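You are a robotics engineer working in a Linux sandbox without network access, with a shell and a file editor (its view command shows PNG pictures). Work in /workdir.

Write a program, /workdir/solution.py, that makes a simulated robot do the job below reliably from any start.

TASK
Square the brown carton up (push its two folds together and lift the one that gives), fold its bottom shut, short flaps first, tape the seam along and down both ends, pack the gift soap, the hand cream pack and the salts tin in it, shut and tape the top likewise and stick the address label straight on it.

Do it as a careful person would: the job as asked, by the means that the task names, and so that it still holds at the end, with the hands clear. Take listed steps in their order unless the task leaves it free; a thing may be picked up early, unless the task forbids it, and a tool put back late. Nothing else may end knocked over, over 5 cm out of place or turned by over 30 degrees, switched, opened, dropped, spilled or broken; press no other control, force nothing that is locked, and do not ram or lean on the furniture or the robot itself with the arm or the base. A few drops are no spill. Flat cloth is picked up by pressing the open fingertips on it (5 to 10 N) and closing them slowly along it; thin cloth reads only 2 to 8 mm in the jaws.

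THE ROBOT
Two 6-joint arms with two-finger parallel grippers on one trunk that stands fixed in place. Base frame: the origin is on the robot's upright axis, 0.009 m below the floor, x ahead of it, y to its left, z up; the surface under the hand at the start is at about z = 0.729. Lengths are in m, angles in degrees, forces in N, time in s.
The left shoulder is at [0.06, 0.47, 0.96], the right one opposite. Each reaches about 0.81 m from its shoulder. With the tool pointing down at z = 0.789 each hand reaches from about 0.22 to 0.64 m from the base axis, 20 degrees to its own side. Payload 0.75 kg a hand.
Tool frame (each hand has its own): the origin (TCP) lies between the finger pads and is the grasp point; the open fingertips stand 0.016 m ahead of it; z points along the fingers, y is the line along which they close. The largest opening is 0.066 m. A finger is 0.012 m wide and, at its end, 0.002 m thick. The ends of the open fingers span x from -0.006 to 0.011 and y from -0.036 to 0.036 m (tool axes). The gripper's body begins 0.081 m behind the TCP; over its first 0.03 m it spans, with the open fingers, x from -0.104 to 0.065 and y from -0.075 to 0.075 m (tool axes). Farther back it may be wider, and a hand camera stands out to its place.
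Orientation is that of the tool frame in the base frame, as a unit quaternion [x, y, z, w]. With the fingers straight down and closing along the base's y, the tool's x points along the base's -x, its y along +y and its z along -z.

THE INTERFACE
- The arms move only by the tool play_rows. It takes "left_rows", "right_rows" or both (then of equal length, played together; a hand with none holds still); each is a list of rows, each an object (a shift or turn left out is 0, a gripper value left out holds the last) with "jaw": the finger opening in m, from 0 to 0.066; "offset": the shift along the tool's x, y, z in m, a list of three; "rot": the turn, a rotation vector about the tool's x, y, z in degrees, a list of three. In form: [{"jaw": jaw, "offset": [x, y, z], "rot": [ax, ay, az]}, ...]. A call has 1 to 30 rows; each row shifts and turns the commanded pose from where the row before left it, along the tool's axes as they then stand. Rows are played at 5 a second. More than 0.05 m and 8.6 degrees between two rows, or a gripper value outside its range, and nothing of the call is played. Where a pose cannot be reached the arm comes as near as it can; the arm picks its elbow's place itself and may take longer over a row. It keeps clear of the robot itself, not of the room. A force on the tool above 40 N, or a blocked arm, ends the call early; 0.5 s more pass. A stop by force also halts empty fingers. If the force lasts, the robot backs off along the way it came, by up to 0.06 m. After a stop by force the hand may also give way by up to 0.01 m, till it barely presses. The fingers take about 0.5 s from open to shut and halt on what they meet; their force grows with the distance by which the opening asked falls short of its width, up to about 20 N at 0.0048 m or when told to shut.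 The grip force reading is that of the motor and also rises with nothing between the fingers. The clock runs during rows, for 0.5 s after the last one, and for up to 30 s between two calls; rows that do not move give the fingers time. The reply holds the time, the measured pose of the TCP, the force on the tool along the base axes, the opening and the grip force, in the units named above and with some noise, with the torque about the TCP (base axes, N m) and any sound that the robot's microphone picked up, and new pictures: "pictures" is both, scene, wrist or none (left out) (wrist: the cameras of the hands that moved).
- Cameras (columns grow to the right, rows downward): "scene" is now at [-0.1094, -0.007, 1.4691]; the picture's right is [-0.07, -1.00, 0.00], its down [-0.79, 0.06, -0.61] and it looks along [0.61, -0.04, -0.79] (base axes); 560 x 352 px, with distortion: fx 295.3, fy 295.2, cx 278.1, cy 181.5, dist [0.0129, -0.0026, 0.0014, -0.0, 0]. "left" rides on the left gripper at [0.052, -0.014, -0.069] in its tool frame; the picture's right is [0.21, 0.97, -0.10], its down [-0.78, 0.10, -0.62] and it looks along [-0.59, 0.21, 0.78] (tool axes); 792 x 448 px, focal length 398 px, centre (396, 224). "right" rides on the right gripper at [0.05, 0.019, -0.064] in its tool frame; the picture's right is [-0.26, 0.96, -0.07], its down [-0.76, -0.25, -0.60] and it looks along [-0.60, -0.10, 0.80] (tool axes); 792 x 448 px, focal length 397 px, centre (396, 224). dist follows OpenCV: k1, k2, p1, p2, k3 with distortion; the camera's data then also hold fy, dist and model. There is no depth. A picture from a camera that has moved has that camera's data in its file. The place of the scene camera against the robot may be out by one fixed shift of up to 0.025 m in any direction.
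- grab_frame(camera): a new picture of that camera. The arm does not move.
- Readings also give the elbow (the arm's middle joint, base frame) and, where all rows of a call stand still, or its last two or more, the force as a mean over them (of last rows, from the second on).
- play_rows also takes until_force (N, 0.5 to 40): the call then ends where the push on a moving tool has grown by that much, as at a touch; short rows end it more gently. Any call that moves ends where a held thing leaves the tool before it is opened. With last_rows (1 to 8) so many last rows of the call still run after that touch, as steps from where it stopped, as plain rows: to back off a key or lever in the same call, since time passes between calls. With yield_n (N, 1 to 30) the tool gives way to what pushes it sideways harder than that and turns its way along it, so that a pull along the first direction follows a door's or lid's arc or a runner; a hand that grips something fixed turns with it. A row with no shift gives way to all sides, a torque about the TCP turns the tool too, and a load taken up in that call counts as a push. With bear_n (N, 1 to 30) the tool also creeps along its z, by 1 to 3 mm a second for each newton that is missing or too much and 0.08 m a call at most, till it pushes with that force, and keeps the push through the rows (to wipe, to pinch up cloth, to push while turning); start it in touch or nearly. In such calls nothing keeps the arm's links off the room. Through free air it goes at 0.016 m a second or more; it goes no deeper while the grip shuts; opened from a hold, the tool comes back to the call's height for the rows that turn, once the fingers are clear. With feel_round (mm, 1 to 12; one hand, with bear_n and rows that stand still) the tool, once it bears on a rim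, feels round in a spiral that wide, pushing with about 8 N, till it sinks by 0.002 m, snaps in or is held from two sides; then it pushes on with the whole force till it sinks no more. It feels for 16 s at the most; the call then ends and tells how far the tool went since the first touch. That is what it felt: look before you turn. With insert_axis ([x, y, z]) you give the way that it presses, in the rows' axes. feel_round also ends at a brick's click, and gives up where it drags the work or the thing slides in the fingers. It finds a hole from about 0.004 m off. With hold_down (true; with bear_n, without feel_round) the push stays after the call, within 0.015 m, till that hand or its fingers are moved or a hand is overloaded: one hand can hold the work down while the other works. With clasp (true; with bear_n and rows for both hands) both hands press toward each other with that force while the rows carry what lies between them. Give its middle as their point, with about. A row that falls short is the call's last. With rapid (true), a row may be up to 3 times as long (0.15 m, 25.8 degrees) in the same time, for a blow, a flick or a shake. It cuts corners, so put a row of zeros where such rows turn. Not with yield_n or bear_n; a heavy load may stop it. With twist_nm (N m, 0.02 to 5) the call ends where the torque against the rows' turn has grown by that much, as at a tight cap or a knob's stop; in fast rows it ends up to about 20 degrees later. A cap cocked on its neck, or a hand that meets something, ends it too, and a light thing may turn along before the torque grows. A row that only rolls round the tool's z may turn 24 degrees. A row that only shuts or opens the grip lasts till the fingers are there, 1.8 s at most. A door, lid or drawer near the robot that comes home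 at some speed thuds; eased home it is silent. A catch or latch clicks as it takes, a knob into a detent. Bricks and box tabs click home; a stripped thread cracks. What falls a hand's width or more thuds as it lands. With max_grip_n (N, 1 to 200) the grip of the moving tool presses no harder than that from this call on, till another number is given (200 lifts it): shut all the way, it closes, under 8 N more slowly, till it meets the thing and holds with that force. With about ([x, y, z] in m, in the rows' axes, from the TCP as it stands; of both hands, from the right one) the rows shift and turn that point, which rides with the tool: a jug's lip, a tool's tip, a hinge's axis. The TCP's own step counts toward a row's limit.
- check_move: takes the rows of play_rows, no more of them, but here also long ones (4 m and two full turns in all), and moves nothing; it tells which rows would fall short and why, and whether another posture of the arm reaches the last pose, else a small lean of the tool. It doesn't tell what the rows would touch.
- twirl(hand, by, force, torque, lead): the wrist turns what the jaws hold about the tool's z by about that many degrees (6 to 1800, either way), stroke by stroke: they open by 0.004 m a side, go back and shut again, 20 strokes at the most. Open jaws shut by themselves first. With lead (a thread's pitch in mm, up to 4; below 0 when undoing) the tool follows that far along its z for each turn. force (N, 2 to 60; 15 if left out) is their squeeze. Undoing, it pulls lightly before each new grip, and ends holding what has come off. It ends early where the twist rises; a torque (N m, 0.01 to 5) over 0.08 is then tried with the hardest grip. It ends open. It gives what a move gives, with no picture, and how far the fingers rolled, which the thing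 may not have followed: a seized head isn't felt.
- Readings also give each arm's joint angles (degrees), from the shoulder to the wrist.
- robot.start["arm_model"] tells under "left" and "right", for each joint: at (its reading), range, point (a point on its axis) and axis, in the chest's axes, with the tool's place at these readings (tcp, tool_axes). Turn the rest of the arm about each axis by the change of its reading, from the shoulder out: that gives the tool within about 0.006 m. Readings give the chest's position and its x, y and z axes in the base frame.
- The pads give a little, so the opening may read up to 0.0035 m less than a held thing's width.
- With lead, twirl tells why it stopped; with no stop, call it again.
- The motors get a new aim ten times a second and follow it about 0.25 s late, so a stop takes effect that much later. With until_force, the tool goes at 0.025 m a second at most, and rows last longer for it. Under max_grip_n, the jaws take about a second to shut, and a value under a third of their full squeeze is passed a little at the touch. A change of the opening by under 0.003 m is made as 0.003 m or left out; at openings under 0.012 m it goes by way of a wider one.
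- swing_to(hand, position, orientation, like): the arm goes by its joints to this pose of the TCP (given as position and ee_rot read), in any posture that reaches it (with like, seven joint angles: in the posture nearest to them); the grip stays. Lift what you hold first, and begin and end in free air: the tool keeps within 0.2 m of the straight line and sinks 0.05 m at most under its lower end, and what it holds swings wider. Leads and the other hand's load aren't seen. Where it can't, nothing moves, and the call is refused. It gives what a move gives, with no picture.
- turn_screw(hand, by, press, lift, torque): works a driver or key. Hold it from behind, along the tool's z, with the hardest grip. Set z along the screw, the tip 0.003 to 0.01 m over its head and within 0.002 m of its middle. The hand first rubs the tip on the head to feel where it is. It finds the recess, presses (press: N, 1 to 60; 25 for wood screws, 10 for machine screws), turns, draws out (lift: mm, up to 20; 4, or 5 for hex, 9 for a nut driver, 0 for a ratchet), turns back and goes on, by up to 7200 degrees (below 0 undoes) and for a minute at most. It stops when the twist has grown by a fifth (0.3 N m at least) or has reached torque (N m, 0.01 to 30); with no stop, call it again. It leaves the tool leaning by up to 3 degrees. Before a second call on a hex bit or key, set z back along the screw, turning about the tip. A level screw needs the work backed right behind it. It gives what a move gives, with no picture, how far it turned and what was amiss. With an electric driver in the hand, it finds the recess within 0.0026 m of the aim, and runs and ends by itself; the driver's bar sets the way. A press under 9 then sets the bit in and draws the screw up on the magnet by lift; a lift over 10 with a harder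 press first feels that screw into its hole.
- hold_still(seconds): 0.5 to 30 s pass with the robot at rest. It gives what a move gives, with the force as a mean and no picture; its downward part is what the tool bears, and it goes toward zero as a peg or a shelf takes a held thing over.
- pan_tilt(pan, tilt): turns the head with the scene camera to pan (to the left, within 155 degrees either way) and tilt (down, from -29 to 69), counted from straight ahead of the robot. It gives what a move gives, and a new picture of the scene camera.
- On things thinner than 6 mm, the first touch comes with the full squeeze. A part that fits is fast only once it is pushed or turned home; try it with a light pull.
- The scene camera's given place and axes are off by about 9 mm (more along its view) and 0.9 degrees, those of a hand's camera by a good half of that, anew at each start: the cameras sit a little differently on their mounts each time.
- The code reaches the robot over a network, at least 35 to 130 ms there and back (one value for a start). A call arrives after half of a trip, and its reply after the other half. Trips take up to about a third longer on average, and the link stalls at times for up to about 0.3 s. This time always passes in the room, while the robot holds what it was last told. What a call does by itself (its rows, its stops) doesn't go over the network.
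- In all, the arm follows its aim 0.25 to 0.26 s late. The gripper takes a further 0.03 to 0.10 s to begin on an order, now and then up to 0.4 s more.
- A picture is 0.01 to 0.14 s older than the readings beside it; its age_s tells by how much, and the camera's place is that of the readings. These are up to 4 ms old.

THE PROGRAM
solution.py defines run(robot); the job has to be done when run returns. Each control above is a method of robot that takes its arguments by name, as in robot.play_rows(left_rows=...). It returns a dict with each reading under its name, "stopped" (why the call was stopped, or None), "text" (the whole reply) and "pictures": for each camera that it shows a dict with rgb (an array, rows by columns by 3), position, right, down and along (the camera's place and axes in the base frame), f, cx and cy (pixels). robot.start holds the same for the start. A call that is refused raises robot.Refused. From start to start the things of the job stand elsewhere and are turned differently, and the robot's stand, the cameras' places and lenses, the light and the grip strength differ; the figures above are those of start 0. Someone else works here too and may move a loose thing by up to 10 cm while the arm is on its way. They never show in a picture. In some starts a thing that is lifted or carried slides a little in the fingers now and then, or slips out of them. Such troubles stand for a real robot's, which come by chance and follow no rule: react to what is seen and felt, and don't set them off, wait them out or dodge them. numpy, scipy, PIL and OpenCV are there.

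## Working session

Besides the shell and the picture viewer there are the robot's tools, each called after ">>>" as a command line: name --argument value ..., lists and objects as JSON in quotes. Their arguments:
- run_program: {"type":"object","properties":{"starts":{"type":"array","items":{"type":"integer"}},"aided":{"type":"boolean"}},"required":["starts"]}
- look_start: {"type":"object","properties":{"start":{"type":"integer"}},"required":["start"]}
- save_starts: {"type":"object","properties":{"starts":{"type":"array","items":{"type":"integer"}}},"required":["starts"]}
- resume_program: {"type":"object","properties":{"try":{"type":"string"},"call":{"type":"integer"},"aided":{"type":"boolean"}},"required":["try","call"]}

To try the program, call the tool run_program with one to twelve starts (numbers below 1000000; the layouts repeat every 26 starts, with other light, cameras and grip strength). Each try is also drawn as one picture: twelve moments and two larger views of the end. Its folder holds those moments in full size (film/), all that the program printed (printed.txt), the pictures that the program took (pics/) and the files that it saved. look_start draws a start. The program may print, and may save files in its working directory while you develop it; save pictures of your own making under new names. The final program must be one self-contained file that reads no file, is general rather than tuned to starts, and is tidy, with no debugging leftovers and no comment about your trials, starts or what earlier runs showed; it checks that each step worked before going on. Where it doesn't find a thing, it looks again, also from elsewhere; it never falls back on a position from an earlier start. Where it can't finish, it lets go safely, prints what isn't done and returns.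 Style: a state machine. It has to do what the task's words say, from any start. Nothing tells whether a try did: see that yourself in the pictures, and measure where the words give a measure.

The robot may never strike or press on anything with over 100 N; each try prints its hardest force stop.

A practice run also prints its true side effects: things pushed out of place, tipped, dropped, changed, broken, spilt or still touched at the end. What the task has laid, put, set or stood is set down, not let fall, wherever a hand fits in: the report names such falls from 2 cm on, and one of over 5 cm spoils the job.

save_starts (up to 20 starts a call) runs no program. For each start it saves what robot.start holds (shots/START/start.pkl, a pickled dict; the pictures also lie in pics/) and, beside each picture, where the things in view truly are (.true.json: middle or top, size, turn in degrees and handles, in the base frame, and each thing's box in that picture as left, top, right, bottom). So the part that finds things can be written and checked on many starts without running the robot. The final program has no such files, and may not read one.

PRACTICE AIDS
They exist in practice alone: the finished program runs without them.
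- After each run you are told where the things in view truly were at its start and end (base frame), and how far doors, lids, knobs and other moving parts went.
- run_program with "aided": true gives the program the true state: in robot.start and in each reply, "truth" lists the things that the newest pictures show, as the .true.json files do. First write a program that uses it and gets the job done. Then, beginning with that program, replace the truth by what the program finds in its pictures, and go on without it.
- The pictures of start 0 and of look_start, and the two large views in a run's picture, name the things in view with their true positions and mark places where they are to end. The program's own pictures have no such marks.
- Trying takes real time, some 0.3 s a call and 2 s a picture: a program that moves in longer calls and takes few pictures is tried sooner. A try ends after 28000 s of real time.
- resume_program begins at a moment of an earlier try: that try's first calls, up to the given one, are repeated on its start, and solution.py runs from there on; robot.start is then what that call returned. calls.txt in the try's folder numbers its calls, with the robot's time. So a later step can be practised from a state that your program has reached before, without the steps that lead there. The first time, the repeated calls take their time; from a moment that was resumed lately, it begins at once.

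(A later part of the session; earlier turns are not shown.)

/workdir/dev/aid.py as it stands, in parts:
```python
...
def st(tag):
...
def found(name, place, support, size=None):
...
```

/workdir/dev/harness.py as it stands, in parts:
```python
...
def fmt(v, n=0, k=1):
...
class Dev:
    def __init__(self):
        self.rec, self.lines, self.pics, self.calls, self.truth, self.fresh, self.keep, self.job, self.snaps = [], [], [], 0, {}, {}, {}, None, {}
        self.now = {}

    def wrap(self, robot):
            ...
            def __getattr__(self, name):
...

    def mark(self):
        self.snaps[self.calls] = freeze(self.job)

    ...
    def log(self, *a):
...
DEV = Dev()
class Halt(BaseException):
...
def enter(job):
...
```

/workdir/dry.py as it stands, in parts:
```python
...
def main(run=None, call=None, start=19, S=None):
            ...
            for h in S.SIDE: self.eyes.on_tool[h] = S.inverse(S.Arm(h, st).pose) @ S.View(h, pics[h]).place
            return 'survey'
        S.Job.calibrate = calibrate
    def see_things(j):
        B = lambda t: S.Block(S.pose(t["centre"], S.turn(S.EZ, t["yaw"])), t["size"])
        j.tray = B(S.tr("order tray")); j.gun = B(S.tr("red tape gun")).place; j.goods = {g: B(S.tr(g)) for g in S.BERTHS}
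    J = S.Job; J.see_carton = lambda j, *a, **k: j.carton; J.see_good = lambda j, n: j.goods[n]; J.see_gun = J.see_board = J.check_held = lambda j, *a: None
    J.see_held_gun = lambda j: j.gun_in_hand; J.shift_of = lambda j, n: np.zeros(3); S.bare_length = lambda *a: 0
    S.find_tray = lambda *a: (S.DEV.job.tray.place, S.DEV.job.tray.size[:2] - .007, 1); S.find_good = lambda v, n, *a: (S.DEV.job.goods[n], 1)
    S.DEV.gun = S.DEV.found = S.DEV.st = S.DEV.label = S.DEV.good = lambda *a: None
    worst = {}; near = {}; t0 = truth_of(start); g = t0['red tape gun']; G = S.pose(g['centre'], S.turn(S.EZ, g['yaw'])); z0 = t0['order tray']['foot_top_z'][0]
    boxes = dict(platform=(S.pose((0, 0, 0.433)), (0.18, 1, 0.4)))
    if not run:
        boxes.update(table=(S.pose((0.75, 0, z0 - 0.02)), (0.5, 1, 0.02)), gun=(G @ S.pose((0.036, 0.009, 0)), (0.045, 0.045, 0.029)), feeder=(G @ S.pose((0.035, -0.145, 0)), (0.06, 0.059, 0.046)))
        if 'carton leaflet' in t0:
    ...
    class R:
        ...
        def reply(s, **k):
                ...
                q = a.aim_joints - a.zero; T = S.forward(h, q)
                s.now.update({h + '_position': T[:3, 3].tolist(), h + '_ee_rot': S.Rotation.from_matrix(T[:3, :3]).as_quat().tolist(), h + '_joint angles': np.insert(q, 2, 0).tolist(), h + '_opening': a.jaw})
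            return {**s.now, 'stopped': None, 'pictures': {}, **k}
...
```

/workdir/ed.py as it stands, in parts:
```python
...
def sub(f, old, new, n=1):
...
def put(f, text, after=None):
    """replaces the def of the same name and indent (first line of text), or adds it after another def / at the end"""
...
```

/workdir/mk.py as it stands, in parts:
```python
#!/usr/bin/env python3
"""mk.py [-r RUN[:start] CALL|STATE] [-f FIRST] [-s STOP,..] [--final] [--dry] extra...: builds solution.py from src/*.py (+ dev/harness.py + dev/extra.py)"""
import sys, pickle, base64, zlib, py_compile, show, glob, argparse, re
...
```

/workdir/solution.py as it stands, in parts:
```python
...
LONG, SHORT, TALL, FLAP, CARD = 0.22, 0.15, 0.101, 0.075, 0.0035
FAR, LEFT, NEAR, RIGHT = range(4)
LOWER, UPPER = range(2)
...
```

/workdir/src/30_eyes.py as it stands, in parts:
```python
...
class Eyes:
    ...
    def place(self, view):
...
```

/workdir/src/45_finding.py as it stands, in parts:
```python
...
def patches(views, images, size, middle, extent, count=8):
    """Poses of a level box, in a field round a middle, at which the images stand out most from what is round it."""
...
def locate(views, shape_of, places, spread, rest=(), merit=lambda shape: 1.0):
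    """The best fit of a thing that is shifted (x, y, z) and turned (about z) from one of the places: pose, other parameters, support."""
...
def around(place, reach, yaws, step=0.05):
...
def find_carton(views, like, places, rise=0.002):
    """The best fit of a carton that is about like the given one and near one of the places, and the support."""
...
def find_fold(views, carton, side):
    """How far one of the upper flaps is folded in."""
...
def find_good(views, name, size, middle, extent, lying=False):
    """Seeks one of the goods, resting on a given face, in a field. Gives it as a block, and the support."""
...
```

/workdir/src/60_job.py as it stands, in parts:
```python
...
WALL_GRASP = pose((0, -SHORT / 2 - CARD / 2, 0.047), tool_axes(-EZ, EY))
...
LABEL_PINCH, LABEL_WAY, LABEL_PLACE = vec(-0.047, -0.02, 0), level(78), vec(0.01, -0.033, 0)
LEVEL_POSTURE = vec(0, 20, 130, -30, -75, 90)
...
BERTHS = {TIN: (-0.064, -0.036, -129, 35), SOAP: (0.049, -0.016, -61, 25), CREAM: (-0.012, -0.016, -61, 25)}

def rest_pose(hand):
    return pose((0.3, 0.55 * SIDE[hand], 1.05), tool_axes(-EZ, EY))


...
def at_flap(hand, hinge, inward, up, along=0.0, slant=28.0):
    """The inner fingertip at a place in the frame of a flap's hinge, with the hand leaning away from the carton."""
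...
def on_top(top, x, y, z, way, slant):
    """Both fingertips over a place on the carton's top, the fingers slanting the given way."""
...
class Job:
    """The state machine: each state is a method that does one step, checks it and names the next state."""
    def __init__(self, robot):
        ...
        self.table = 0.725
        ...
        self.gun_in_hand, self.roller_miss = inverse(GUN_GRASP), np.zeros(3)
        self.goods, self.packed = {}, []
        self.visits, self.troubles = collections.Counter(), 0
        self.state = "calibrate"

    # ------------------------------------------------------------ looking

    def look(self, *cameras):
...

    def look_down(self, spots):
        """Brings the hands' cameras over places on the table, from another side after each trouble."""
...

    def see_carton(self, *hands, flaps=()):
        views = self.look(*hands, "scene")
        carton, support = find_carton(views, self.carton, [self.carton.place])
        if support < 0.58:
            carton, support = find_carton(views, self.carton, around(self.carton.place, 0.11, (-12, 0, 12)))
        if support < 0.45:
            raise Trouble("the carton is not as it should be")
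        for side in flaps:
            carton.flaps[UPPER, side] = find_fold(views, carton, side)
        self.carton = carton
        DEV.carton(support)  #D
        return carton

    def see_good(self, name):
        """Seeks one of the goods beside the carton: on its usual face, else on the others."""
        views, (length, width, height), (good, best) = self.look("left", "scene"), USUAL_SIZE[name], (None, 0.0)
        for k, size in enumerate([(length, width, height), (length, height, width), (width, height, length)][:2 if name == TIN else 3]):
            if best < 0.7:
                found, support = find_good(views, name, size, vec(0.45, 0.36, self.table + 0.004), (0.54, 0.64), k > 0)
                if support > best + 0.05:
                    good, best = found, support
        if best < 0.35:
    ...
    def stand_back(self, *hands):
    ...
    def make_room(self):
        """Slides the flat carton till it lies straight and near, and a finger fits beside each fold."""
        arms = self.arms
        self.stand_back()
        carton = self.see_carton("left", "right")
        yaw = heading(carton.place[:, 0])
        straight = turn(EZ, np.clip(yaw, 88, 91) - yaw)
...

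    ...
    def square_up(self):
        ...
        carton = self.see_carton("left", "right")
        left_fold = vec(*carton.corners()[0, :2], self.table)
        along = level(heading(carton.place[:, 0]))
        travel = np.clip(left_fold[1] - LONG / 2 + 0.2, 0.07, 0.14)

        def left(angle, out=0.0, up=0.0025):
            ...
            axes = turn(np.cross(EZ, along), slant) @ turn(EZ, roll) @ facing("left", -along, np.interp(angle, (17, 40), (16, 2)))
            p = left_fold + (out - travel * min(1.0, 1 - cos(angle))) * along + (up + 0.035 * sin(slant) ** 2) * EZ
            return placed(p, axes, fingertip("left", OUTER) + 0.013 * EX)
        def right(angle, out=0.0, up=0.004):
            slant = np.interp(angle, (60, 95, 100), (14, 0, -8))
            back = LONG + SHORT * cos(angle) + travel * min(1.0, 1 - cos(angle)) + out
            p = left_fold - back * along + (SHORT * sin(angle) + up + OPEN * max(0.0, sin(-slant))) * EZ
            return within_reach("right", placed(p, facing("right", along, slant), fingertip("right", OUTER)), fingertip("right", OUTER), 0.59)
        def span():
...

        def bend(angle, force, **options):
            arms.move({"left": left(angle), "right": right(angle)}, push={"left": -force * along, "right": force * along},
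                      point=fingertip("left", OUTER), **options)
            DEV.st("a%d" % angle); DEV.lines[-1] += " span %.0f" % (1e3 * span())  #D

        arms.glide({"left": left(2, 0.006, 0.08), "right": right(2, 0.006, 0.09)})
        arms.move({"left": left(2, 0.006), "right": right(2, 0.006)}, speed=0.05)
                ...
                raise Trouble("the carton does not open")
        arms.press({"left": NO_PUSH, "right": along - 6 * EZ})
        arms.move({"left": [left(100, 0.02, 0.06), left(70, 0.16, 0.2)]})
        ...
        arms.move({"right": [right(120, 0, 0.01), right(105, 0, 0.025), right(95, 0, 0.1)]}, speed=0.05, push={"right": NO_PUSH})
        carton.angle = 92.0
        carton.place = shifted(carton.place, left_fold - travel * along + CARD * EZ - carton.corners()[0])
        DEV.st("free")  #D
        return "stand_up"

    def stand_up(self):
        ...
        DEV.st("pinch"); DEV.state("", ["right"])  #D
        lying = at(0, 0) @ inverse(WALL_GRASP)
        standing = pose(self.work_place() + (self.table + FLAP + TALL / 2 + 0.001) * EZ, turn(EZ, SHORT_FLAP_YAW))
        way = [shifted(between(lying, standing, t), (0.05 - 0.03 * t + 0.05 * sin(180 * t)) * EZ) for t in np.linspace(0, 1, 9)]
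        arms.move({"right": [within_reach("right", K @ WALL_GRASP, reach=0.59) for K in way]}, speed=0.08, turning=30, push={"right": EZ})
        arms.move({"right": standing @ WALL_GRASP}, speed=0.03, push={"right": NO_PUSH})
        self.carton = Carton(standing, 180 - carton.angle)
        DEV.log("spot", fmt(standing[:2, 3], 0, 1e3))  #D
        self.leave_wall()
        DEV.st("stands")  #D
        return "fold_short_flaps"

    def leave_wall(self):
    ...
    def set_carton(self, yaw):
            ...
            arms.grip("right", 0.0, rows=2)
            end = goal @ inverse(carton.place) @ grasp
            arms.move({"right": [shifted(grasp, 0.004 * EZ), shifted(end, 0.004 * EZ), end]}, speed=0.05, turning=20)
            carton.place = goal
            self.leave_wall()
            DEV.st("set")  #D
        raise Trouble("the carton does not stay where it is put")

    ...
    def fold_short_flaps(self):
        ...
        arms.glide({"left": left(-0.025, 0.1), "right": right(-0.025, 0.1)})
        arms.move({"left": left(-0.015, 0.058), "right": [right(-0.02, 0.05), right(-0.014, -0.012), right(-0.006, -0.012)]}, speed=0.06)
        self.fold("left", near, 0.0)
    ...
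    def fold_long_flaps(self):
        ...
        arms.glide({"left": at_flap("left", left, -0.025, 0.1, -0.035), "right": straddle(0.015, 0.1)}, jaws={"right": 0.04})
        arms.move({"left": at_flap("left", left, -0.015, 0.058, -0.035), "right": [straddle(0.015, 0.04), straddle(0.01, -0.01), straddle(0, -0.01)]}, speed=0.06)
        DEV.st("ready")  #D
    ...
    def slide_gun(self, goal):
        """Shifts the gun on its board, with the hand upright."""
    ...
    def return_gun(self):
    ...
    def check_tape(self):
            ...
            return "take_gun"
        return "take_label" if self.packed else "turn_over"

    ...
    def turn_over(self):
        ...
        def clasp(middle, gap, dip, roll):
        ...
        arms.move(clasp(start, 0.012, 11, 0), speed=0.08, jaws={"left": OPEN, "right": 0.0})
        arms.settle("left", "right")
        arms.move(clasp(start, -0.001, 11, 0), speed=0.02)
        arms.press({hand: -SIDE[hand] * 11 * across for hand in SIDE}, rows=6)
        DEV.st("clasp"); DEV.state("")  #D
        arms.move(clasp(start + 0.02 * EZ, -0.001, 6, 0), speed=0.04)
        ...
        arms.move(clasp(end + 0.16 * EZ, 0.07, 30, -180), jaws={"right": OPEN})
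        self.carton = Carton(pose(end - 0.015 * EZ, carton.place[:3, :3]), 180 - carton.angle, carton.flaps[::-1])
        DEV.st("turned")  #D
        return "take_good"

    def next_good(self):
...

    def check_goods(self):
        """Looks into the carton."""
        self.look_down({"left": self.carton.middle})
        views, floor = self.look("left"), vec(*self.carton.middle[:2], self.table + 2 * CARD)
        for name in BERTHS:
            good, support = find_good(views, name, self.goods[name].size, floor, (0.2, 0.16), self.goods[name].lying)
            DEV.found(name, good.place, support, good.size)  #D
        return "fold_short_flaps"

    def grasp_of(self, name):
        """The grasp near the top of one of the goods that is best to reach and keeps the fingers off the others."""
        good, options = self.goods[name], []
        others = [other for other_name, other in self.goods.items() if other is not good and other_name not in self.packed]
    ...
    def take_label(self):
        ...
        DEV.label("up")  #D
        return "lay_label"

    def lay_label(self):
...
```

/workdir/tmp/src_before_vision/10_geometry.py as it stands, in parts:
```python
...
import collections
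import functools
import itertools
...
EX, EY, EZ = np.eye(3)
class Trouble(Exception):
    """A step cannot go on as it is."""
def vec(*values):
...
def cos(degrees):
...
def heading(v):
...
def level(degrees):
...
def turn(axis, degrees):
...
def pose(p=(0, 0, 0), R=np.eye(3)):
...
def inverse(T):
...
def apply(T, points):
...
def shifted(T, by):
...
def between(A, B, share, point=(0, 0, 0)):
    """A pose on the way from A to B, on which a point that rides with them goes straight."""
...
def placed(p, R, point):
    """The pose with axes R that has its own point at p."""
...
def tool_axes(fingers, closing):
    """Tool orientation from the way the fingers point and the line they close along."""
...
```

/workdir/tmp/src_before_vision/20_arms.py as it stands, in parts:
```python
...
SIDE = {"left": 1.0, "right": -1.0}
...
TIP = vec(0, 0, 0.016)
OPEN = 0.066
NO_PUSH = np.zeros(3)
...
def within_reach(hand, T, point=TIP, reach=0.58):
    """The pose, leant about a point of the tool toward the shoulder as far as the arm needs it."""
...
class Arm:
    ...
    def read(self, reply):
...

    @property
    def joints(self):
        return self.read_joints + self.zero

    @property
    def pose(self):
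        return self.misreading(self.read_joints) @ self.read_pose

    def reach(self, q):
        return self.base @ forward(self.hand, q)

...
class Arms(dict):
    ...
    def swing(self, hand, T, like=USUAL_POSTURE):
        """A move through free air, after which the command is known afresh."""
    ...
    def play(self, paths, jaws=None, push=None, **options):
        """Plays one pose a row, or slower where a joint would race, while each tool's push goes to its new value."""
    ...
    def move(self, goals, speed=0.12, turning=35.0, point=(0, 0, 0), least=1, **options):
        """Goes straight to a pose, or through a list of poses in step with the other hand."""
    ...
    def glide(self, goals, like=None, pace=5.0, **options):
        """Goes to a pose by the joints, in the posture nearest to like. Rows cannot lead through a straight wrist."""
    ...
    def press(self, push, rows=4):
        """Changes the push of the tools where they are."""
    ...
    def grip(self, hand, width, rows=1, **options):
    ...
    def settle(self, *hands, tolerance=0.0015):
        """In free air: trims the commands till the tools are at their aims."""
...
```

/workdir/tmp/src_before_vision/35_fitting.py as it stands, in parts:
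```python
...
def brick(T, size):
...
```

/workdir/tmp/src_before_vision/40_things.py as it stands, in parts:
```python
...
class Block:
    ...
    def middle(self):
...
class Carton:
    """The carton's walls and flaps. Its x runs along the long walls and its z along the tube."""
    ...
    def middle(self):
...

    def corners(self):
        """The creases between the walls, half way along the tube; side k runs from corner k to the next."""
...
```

```bash
cd /workdir && ./py - <<'E'
from ed import *
sub(60,'''    # ------------------------------------------------------------ looking
''','''    def work(self):
        while self.state and self.troubles < 16 and self.visits[self.state] < 16:
            enter(self)  #D
            self.visits[self.state] += 1
            try:
                self.state = getattr(self, self.state)()
            except Trouble as trouble:
                print(f"{self.state}: {trouble}")
                DEV.trouble()  #D
                self.troubles += 1
                self.state = self.recover()
        if self.state:
            self.give_up()

    # ------------------------------------------------------------ trouble

    def recover(self):
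        """Takes the hands off the work, except one that keeps the flaps down, and names the state to go on with."""
        arms, state = self.arms, self.state
        gun, good = arms["right"].holds(0.015), arms["left"].holds(0.022)
        for hand, keep in (("right", gun or state == "bring_label"), ("left", good))[:1 if state in ("take_gun", "tape") else 2]:
            with contextlib.suppress(Trouble):
                if not keep:
                    arms.grip(hand, min(OPEN, arms[hand].opening + 0.015), rows=2, max_grip_n=200)
                T = arms[hand].aim
                rise = max(0.05, self.table + (0.36 if keep and gun else 0.23) - T[2, 3])
                arms.move({hand: [within_reach(hand, shifted(T, up * EZ)) for up in np.linspace(0.02, rise, 5)]}, speed=0.08, push={hand: NO_PUSH})
            with contextlib.suppress(Trouble):
                arms.swing(hand, shifted(arms[hand].aim, 0.01 * EZ), arms[hand].aim_joints)
        return "return_gun" if gun else "put_good" if good else AFTER_TROUBLE.get(state, state)

    def review(self):
        """Sees how the carton has come to rest."""
        self.stand_back()
        carton = self.see_carton("left", "right")
        if not carton.upright:
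            return "stand_up" if carton.angle > 78 else "square_up" if carton.angle > 12 else "make_room"
        if carton.flaps[LOWER, LEFT] > 45 and self.next_good():
            return "take_good"
        folds = self.see_carton("left", "right", flaps=(LEFT, RIGHT, FAR, NEAR)).flaps[UPPER]
        return "check_tape" if folds[[LEFT, RIGHT]].min() > 75 else "fold_long_flaps" if folds[[FAR, NEAR]].min() > 68 else "fold_short_flaps"

    def give_up(self):
        with contextlib.suppress(Trouble):
            if self.arms["right"].holds(0.015):
                self.return_gun()
            if self.arms["left"].holds(0.022):
                self.arms.glide({"left": within_reach("left", shifted(self.taken_from, 0.09 * EZ))})
                self.arms.move({"left": self.taken_from}, speed=0.04)
        self.state = None
        self.recover()
        print("Not done:", ", ".join(STEPS[self.steps_done:]))

    # ------------------------------------------------------------ looking
''')
sub(10,"import functools","import contextlib\nimport functools")
sub(60,'''

def rest_pose(hand):''','''
STEPS = ("squaring the carton up", "shutting and taping its bottom", "packing the goods", "shutting and taping the top", "sticking the label on")
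AFTER_TROUBLE = {"tape": "take_gun", "return_gun": "check_tape", "take_good": "check_goods", "put_good": "check_goods", "lay_label": "press_label",
                 **dict.fromkeys(("square_up", "stand_up", "fold_short_flaps", "fold_long_flaps", "hold_shut", "turn_over"), "review")}


def rest_pose(hand):'''[1:],1)
sub(20,'''    def reach(self, q):''','''    def holds(self, width):
        return self.jaw == 0 and self.opening > width

    def reach(self, q):''')
sub(40,'''    def corners(self):''','''    @property
    def upright(self):
        return self.place[2, 2] > 0.5

    def sheared(self, angle, corner):
        """The carton at another angle, with its first crease at a given place."""
        other = Carton(self.place, angle, self.flaps)
        return Carton(shifted(self.place, corner - other.corners()[0]), angle, self.flaps)

    def corners(self):''')
sub(60,'''        self.goods, self.packed = {}, []
        self.visits, self.troubles = collections.Counter(), 0
''','''        self.maybe = []  # how else the carton may stand, while it is being moved
        self.goods, self.packed, self.taken_from = {}, [], None
        self.visits, self.troubles, self.steps_done = collections.Counter(), 0, 0
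''')
put(60,'''    def see_carton(self, *hands, flaps=()):
        views = self.look(*hands, "scene")
        best = lambda places: max((find_carton(views, like, places(like.place)) for like in [self.carton] + self.maybe), key=lambda fit: fit[1])
        carton, support = best(lambda place: [place])
        if support < 0.58:
            carton, support = best(lambda place: around(place, 0.11, (-12, 0, 12)))
        if support < 0.45:
            raise Trouble("the carton is not as it should be")
        for side in flaps:
            carton.flaps[UPPER, side] = find_fold(views, carton, side)
        self.carton, self.maybe = carton, []
        DEV.carton(support)  #D
        return carton

    def confirm_carton(self):
        """A last look before the hands touch it."""
        before = self.carton
        if np.linalg.norm(self.see_carton("left", "right").middle - before.middle) > 0.008:
            raise Trouble("the carton has been moved")
        self.carton = before
''')
sub(60,'''        left_fold = vec(*carton.corners()[0, :2], self.table)
        along = level(heading(carton.place[:, 0]))
        travel = np.clip(left_fold[1] - LONG / 2 + 0.2, 0.07, 0.14)
''','''        corner, along, start = carton.corners()[0], level(heading(carton.place[:, 0])), max(2.0, carton.angle)
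        travel, effort = np.clip(corner[1] - LONG / 2 + 0.2, 0.07, 0.14), min(1.4, 0.8 + 0.2 * self.visits["square_up"])
        slide = lambda angle: travel * (max(0.0, cos(angle)) - cos(start)) * along
        left_fold = lambda angle: vec(*corner[:2], self.table) + slide(angle)
''')
sub(60,"p = left_fold + (out - travel * min(1.0, 1 - cos(angle))) * along +","p = left_fold(angle) + out * along +")
sub(60,'''            back = LONG + SHORT * cos(angle) + travel * min(1.0, 1 - cos(angle)) + out
            p = left_fold - back * along +''','''            p = left_fold(angle) - (LONG + SHORT * cos(angle) + out) * along +''')
sub(60,'''        def bend(angle, force, **options):
            arms.move({"left": left(angle), "right": right(angle)}, push={"left": -force * along, "right": force * along},''','''        def bend(angle, force, **options):
            self.maybe = [carton.sheared(rest, corner + slide(angle)) for rest in (2, 12, 25, 40, 60, 85)]
            arms.move({"left": left(angle), "right": right(angle)}, push={hand: -SIDE[hand] * force * along for hand in SIDE},''')
s=open('src/60_job.py').read()
a=s.index('        arms.glide({"left": left(2, 0.006, 0.08)'); b=s.index('        arms.press({"left": NO_PUSH, "right": along - 6 * EZ})')
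s=s[:a]+'''        arms.glide({"left": left(start, 0.006, 0.08), "right": right(start, 0.006, 0.09)})
        arms.move({"left": left(start, 0.006, 0.035), "right": right(start, 0.006, 0.035)})
        self.confirm_carton()
        arms.move({"left": left(start, 0.006), "right": right(start, 0.006)}, speed=0.05)
        arms.settle("left", "right", tolerance=0.001)
        arms.move({"left": left(start), "right": right(start)}, speed=0.01)
        bend(start, 8 if start < 30 else 3, least=8)
        for angle, force in ((8, 16), (17, 15), (26, 13), (36, 10), (46, 7.5), (60, 5), (75, 3), (95, 2), (100, 1.5)):
            if angle > start:
                bend(angle, force * effort, speed=0.04, least=10 if angle < 10 else 1)
                if abs(span() - np.linalg.norm(LONG * EX + SHORT * level(angle)) - 0.008) > 0.018:
                    raise Trouble("the carton does not open between the fingers")
'''+s[b:]
open('src/60_job.py','w').write(s)
sub(60,'''        carton.angle = 92.0
        carton.place = shifted(carton.place, left_fold - travel * along + CARD * EZ - carton.corners()[0])
        DEV.st("free")  #D
        return "stand_up"''','''        self.carton = carton.sheared(92, corner + slide(92) - 0.012 * along)
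        return "review"''')
sub(60,'''        arms = self.arms
        self.stand_back()
        carton = self.see_carton("left", "right")
        roof =''','''        """Pinches the upper wall and stands the open tube on its end."""
        arms, carton, self.steps_done = self.arms, self.carton, 1
        roof =''')
sub(60,'''        lying = at(0, 0) @ inverse(WALL_GRASP)
''','''        if not arms["right"].holds(0.0005):
            raise Trouble("the fingers have missed the wall")
        lying = at(0, 0) @ inverse(WALL_GRASP)
''')
sub(60,'''        way = [shifted(between(lying''','''        self.maybe = [Carton(standing, 92)]
        way = [shifted(between(lying''')
sub(60,'''        self.carton = Carton(standing, 180 - carton.angle)
        DEV.log("spot", fmt(standing[:2, 3], 0, 1e3))  #D
        self.leave_wall()
        DEV.st("stands")  #D
''','''        self.carton = self.maybe.pop()
        self.leave_wall()
''')
sub(60,'''            end = goal @ inverse(carton.place) @ grasp
''','''            end, self.maybe = goal @ inverse(carton.place) @ grasp, [Carton(goal, carton.angle, carton.flaps)]
''')
sub(60,'''            carton.place = goal
            self.leave_wall()
            DEV.st("set")  #D
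''','''            self.carton, self.maybe = self.maybe[0], [carton]
            self.leave_wall()
''')
sub(60,'''        arms.move({"left": left(-0.015, 0.058), "right": [right(-0.02, 0.05)''','''        self.confirm_carton()
        arms.move({"left": left(-0.015, 0.058), "right": [right(-0.02, 0.05)''')
sub(60,'''        arms.move({"left": at_flap("left", left, -0.015, 0.058, -0.035), "right": [''','''        self.confirm_carton()
        arms.move({"left": at_flap("left", left, -0.015, 0.058, -0.035), "right": [''')
sub(60,'''        arms.settle("left", "right")
        arms.move(clasp(start, -0.001, 11, 0), speed=0.02)''','''        arms.settle("left", "right")
        self.confirm_carton()
        self.maybe = [Carton(pose(end - 0.015 * EZ, carton.place[:3, :3]), 180 - carton.angle, carton.flaps[::-1].round(-1))]
        arms.move(clasp(start, -0.001, 11, 0), speed=0.02)''')
sub(60,'''        self.carton = Carton(pose(end - 0.015 * EZ, carton.place[:3, :3]), 180 - carton.angle, carton.flaps[::-1])
        DEV.st("turned")  #D
        return "take_good"''','''        self.carton, self.maybe = self.maybe[0], [carton]
        return "review"''')
sub(60,"carton.flaps[::-1].round(-1))]","[[90] * 4, [0] * 4])]")
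sub(60,'''        return "take_label" if self.packed else "turn_over"''','''        self.steps_done = 4 if self.packed else 2
        return "take_label" if self.packed else "turn_over"''')
put(60,'''    def check_goods(self):
        """Looks into the carton, and beside it for what does not show there."""
        self.look_down({"left": self.carton.middle})
        views, floor = self.look("left"), vec(*self.carton.middle[:2], self.table + 2 * CARD)
        inside = {name: find_good(views, name, good.size, floor, (0.16, 0.12), good.lying) for name, good in self.goods.items()}
        for name, (good, support) in inside.items(): DEV.found(name, good.place, support, good.size)  #D
        self.packed = [name for name in BERTHS if inside[name][1] > (0.15 if name in self.packed else 0.5)]
        if self.next_good():
            return "take_good"
        self.steps_done = 3
        return "fold_short_flaps"
''')
s=open('src/60_job.py').read()
s=s[:s.index('        return "lay_label"\n')]+'''        return "bring_label"

    def with_label(self, up, pitch, back=0.0):
        return self.carton.top() @ placed(LABEL_PLACE + LABEL_PINCH + up * EZ - back * LABEL_WAY, turn(EY, pitch) @ tool_axes(LABEL_WAY, EZ), TIP)

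    def bring_label(self):
        arms, at = self.arms, self.with_label
        self.stand_back("left")
        self.see_carton("left")
        arms.glide({"right": at(0.13, 12, 0.04)}, like={"right": LEVEL_POSTURE})
        arms.move({"right": [at(0.09, 12), at(0.06, 10)]}, speed=0.06)
        arms.settle("right")
        DEV.label("hover")  #D
        return "lay_label"

    def lay_label(self):
        """Lays the label along the right flap, far end first; the left hand holds it while the right one lets go."""
        arms, at = self.arms, self.with_label
        wiping = lambda x, z=0.0: on_top(self.carton.top(), *(LABEL_PLACE + (x, 0, z)), -70, 45)
        arms.move({"right": [at(0.035, 10, -0.003), at(0.012, 20)]}, speed=0.02)
        DEV.label("low")  #D
        arms.glide({"left": wiping(0.045, 0.08)}, jaws={"left": 0.0})
        arms.move({"left": wiping(0.045)}, speed=0.04)
        arms.press({"left": -6 * EZ})
        arms.move({"left": wiping(-0.005)}, speed=0.02)
        arms.play({"right": [at(0.019, 20)] * 3}, jaws={"right": 0.016})
        arms.move({"right": shifted(at(0.014, 20), -0.04 * EY)}, speed=0.015)
        arms.move({"right": [shifted(at(0.014, 20), away) for away in ((0.02, -0.08, 0.05), (0.06, -0.14, 0.13))]}, speed=0.08)
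        arms.move({"left": wiping(-0.056)}, speed=0.02)
        arms.move({"left": wiping(-0.056, 0.08)}, speed=0.06, push={"left": NO_PUSH})
        return "press_label"

    def press_label(self):
        """Sees where the label has come to lie, and dabs it down all over."""
        arms = self.arms
        self.stand_back()
        top = self.see_carton("left", "right").top()
        label, _, support = find_label(self.look("left", "right", "scene"), top)
        DEV.found("address label", label, support)  #D
        if support < 0.6:
            return "take_label" if self.visits["take_label"] < 3 else self.give_up()
        over = lambda x, y, z: on_top(top, *apply(inverse(top) @ label, (x, y, 0))[:2], z, -70, 45)
        arms.glide({"left": over(0, 0, 0.08)}, jaws={"left": 0.0})
        for x, y in itertools.product((0.01, 0.03, 0.05, -0.01, -0.03, -0.05), (0.024, -0.024)):
            arms.move({"left": [over(x, y, 0.008), over(x, y, 0.001)]}, speed=0.07, least=2)
            arms.press({"left": -6 * EZ}, rows=3)
            arms.move({"left": [over(x, y, 0.001), over(x, y, 0.009)]}, least=2, push={"left": NO_PUSH})
        arms.move({"left": shifted(arms["left"].aim, 0.08 * EZ)}, speed=0.08)
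        DEV.label("end")  #D
        skew = abs(wrap(heading(label[:, 0]) - heading(top[:, 0]), 90))
        if skew > 10:
            print(f"Not done: the label is {skew:.0f} degrees from straight")
        self.steps_done = 5
        return "tidy_up"

    def tidy_up(self):
        self.stand_back()
        if self.gun_home is not None and np.linalg.norm((self.gun - self.gun_home)[:3, 3]) > 0.02:
            self.slide_gun(self.gun_home)
            return "tidy_up"
        return None


def run(robot):
    Job(robot).work()
'''
open('src/60_job.py','w').write(s)
sub(60,'"sticking the label on")','\n         "sticking the label on", "putting the tape gun back")')
sub(60,'the top", \n','the top",\n')
put(45,'''def find_label(views, top):
    whiteness = [np.float32(view.rgb.min(2)) / 255 for view in views]
    places = patches(views, whiteness, LABEL_SIZE, top[:3, 3], (0.14, 0.12), 4)
    return locate(views, lambda T: [brick(T, LABEL_SIZE)], places, (0.006, 0.006, 0.001, 5))
''','find_good')
s=open('dev/harness.py').read()
s=s.replace('''    def mark(self):''','''    def trouble(self):
        self.log("TROUBLE", " ".join("%s:%d" % (f.name, f.lineno) for f in traceback.extract_tb(sys.exc_info()[2])[1:]), repr(sys.exc_info()[1]))
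        if globals().get("DRY") or self.job.troubles >= 4: raise Halt()

    def mark(self):''')
s=s.replace("        self.now = {}\n","        self.now = {}; self.keep['held'] = np.eye(4), 0\n\n    def __getattr__(self, name):\n        return lambda *a, **k: None\n",1)
open('dev/harness.py','w').write(s)
s=open('dry.py').read(); i=s.index("h + '_opening':"); print(s[i:s.index('\n',i)])
E
grep -h -A1 pinch runs/074_start*/log.txt | grep -o "j[0-9.]*$" | tr '\n' ' '
```

```text
h + '_opening': a.jaw})
j2.8 j2.5 j2.8 j2.6 j2.7 
```

```bash
cd /workdir && wc -l src/*.py dev/*.py dry.py && cat dry.py
```

```text
   108 src/10_geometry.py
   268 src/20_arms.py
   216 src/30_eyes.py
   112 src/35_fitting.py
    78 src/40_things.py
   161 src/45_finding.py
   819 src/60_job.py
    82 dev/aid.py
    89 dev/devtools.py
   144 dev/harness.py
   108 dev/kin.py
   122 dev/look.py
   155 dev/motion.py
    11 dev/nocal.py
     9 dev/peek.py
    13 dev/x.py
    25 dev/x1.py
    43 dev/x2.py
    17 dev/x3.py
    33 dev/x_flip.py
    33 dev/x_stroke.py
    86 dry.py
  2732 total
"""dry run of solution.py against a kinematic mock; python dry.py [first last]: all layouts"""
import sys, pickle, numpy as np, show, importlib.util, os, json, glob, copy, clear
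def module(path='/workdir/solution.py'):
    spec = importlib.util.spec_from_file_location('S', path); S = importlib.util.module_from_spec(spec); spec.loader.exec_module(S); return S
def truth_of(s):
    out = {}
    for f in glob.glob('/workdir/shots/%d/pics/*.true.json' % s):
        d = json.load(open(f)); out.update({t['name']: t for t in (d if isinstance(d, list) else d.get('things', d))})
    lv = lambda a: np.array([np.cos(np.radians(a)), np.sin(np.radians(a)), 0]); z = out['order tray']['foot_top_z'][0]
    l = out['address label']; y = (l['yaw'] + 180) % 180 - 90; at = lambda a, b, h: list((np.array(l['centre']) + a * lv(y) + b * lv(y + 90)) * (1, 1, 0) + (0, 0, z + h))
    out.setdefault('red tape gun', dict(name='red tape gun', yaw=y, centre=at(-.0075, .145, .037), size=[.3, .1, .06], handles=[at(-.1, .127, .037)]))
    out.setdefault('tape board', dict(name='tape board', yaw=y, centre=at(-.005, .07, .004), size=[.33, .27, .008], foot_top_z=[z, z + .008]))
    return out
def main(run=None, call=None, start=19, S=None):
    S = S or module(); S.DEV.__init__(); S.DEV.mark = S.DEV.save = lambda: None
    st = pickle.load(open('/workdir/shots/%d/start.pkl' % start, 'rb')); pics = {c: dict(p, rgb=p['rgb'][:8, :8]) for c, p in st['pictures'].items()}; truth = truth_of(start)
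    if run: truth = S.RESUME['truth']; st = {**st, **S.RESUME['reading']}
    else:
        def calibrate(self):
            for h in S.SIDE: self.arms.swing(h, S.rest_pose(h))
            self.bias = np.zeros(3); self.table = S.tr('tape board')['foot_top_z'][0]; see_things(self); i = S.tr('inside')
            self.carton = S.true_carton(None) if S.tr('back wall') else S.Carton(S.pose(i['top'] + 0.044 * S.level(i['yaw'] + 90) - 0.074 * S.EZ - 0.075 * S.level(i['yaw']), S.turn(S.EZ, i['yaw']) @ S.turn(S.EX, 90)), 2)
            if self.carton.place[1, 0] < 0: print('flipped', start)
            for h in S.SIDE: self.eyes.on_tool[h] = S.inverse(S.Arm(h, st).pose) @ S.View(h, pics[h]).place
            return 'survey'
        S.Job.calibrate = calibrate
    def see_things(j):
        B = lambda t: S.Block(S.pose(t["centre"], S.turn(S.EZ, t["yaw"])), t["size"])
        j.tray = B(S.tr("order tray")); j.gun = B(S.tr("red tape gun")).place; j.goods = {g: B(S.tr(g)) for g in S.BERTHS}
    J = S.Job; J.see_carton = lambda j, *a, **k: j.carton; J.see_good = lambda j, n: j.goods[n]; J.see_gun = J.see_board = J.check_held = lambda j, *a: None
    J.see_held_gun = lambda j: j.gun_in_hand; J.shift_of = lambda j, n: np.zeros(3); S.bare_length = lambda *a: 0
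    S.find_tray = lambda *a: (S.DEV.job.tray.place, S.DEV.job.tray.size[:2] - .007, 1); S.find_good = lambda v, n, *a: (S.DEV.job.goods[n], 1)
    S.DEV.gun = S.DEV.found = S.DEV.st = S.DEV.label = S.DEV.good = lambda *a: None
    worst = {}; near = {}; t0 = truth_of(start); g = t0['red tape gun']; G = S.pose(g['centre'], S.turn(S.EZ, g['yaw'])); z0 = t0['order tray']['foot_top_z'][0]
    boxes = dict(platform=(S.pose((0, 0, 0.433)), (0.18, 1, 0.4)))
    if not run:
        boxes.update(table=(S.pose((0.75, 0, z0 - 0.02)), (0.5, 1, 0.02)), gun=(G @ S.pose((0.036, 0.009, 0)), (0.045, 0.045, 0.029)), feeder=(G @ S.pose((0.035, -0.145, 0)), (0.06, 0.059, 0.046)))
        if 'carton leaflet' in t0:
            l = t0['carton leaflet']; boxes['leaflet'] = (S.pose(l['centre'], S.turn(S.EZ, l['yaw'] + 90) @ S.turn(S.EY, 25)) @ S.pose((-0.025, 0, 0)), (0.01, 0.21, 0.15))
    boxes = {k: (S.inverse(T), np.array(h)) for k, (T, h) in boxes.items()}
    if not hasattr(S.Arm, 'lead0'): S.Arm.lead0 = S.Arm.row
    def row(a, q, push):
        job = S.DEV.job; d = np.abs(q - a.aim_joints)
        if abs(q[4]) < 12 and d[3] > 7 or d.max() > 25: worst.setdefault((job.state, a.hand[0], 'sing'), '%d:%s' % (S.DEV.calls, S.fmt(q)))
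        if S.joint_margin(q) < 5: worst.setdefault((job.state, a.hand[0], 'lim'), '%d:%s' % (S.DEV.calls, S.fmt(q)))
        b = copy.copy(a); b.read_joints = q - a.zero; b.read_pose = S.forward(a.hand, b.read_joints); b.opening = a.jaw
        for k, P in enumerate(b.parts()[:-1]):
            P = clear.dense(P)
            for name, (inv, half) in boxes.items():
                if (name, job.state) in (('gun', 'take_gun'), ('gun', 'return_gun'), ('gun', 'tape')) or name == 'table' and k < 2: continue
                e = np.abs(S.apply(inv, P)) - half; c = e.max(1).min() + 0.018 * (k > 4)
                if c < (0.008 if name == 'platform' else -0.003) and c < near.get((job.state, a.hand[0], name), [1])[0]: near[job.state, a.hand[0], name] = c, k, S.DEV.calls
        return S.Arm.lead0(a, q, push)
    S.Arm.row = row
    class R:
        class Refused(Exception): pass
        start = {**st, 'truth': list(truth.values())}
        now = dict(start)
        def reply(s, **k):
            for h, a in S.DEV.job.arms.items():
                q = a.aim_joints - a.zero; T = S.forward(h, q)
                s.now.update({h + '_position': T[:3, 3].tolist(), h + '_ee_rot': S.Rotation.from_matrix(T[:3, :3]).as_quat().tolist(), h + '_joint angles': np.insert(q, 2, 0).tolist(), h + '_opening': a.jaw})
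            return {**s.now, 'stopped': None, 'pictures': {}, **k}
        def swing_to(s, **k): return s.reply()
        def play_rows(s, **k):
            for h in S.SIDE:
                for r in k.get(h + '_rows', []):
                    o, w = r.get('offset', [0, 0, 0]), r.get('rot', [0, 0, 0])
                    if np.linalg.norm(o) > 0.05 or np.linalg.norm(w) > 8.6: raise s.Refused('row too long %s %s' % (o, w))
            return s.reply()
        def grab_frame(s, camera): return s.reply(pictures={camera: pics[camera]})
        def pan_tilt(s, **k): return s.grab_frame('scene')
        def hold_still(s, **k): return s.reply()
    os.chdir('/workdir/tmp'); S.DRY = True
    import io, contextlib
    with contextlib.redirect_stdout(io.StringIO()): S.run(R())
    bad = [l for l in S.DEV.lines if 'REFUSED' in l or 'TROUBLE' in l]
    if __name__ == '__main__' and os.environ.get('G'): print(start, *[l.split(os.environ['G'])[1] for l in S.DEV.lines if os.environ['G'] in l], end=' | ')
    worst.update({k: '%d(%d)@%d' % (v[0] * 1e3, v[1], v[2]) for k, v in near.items()})
    if bad or worst or __name__ != '__main__':
        print('dry', start if not run else '', S.DEV.calls, S.DEV.job.state, *['%s %s %s %s;' % (*k, v) for k, v in worst.items()], *[l[-150:] for l in bad[:1]])
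if __name__ == '__main__':
    S = module()
    def one(s): main(start=s, S=S); sys.stdout.flush()
    multiprocessing.Pool(2).map(one, list(map(int, sys.argv[1:])) or range(26), 1)
```

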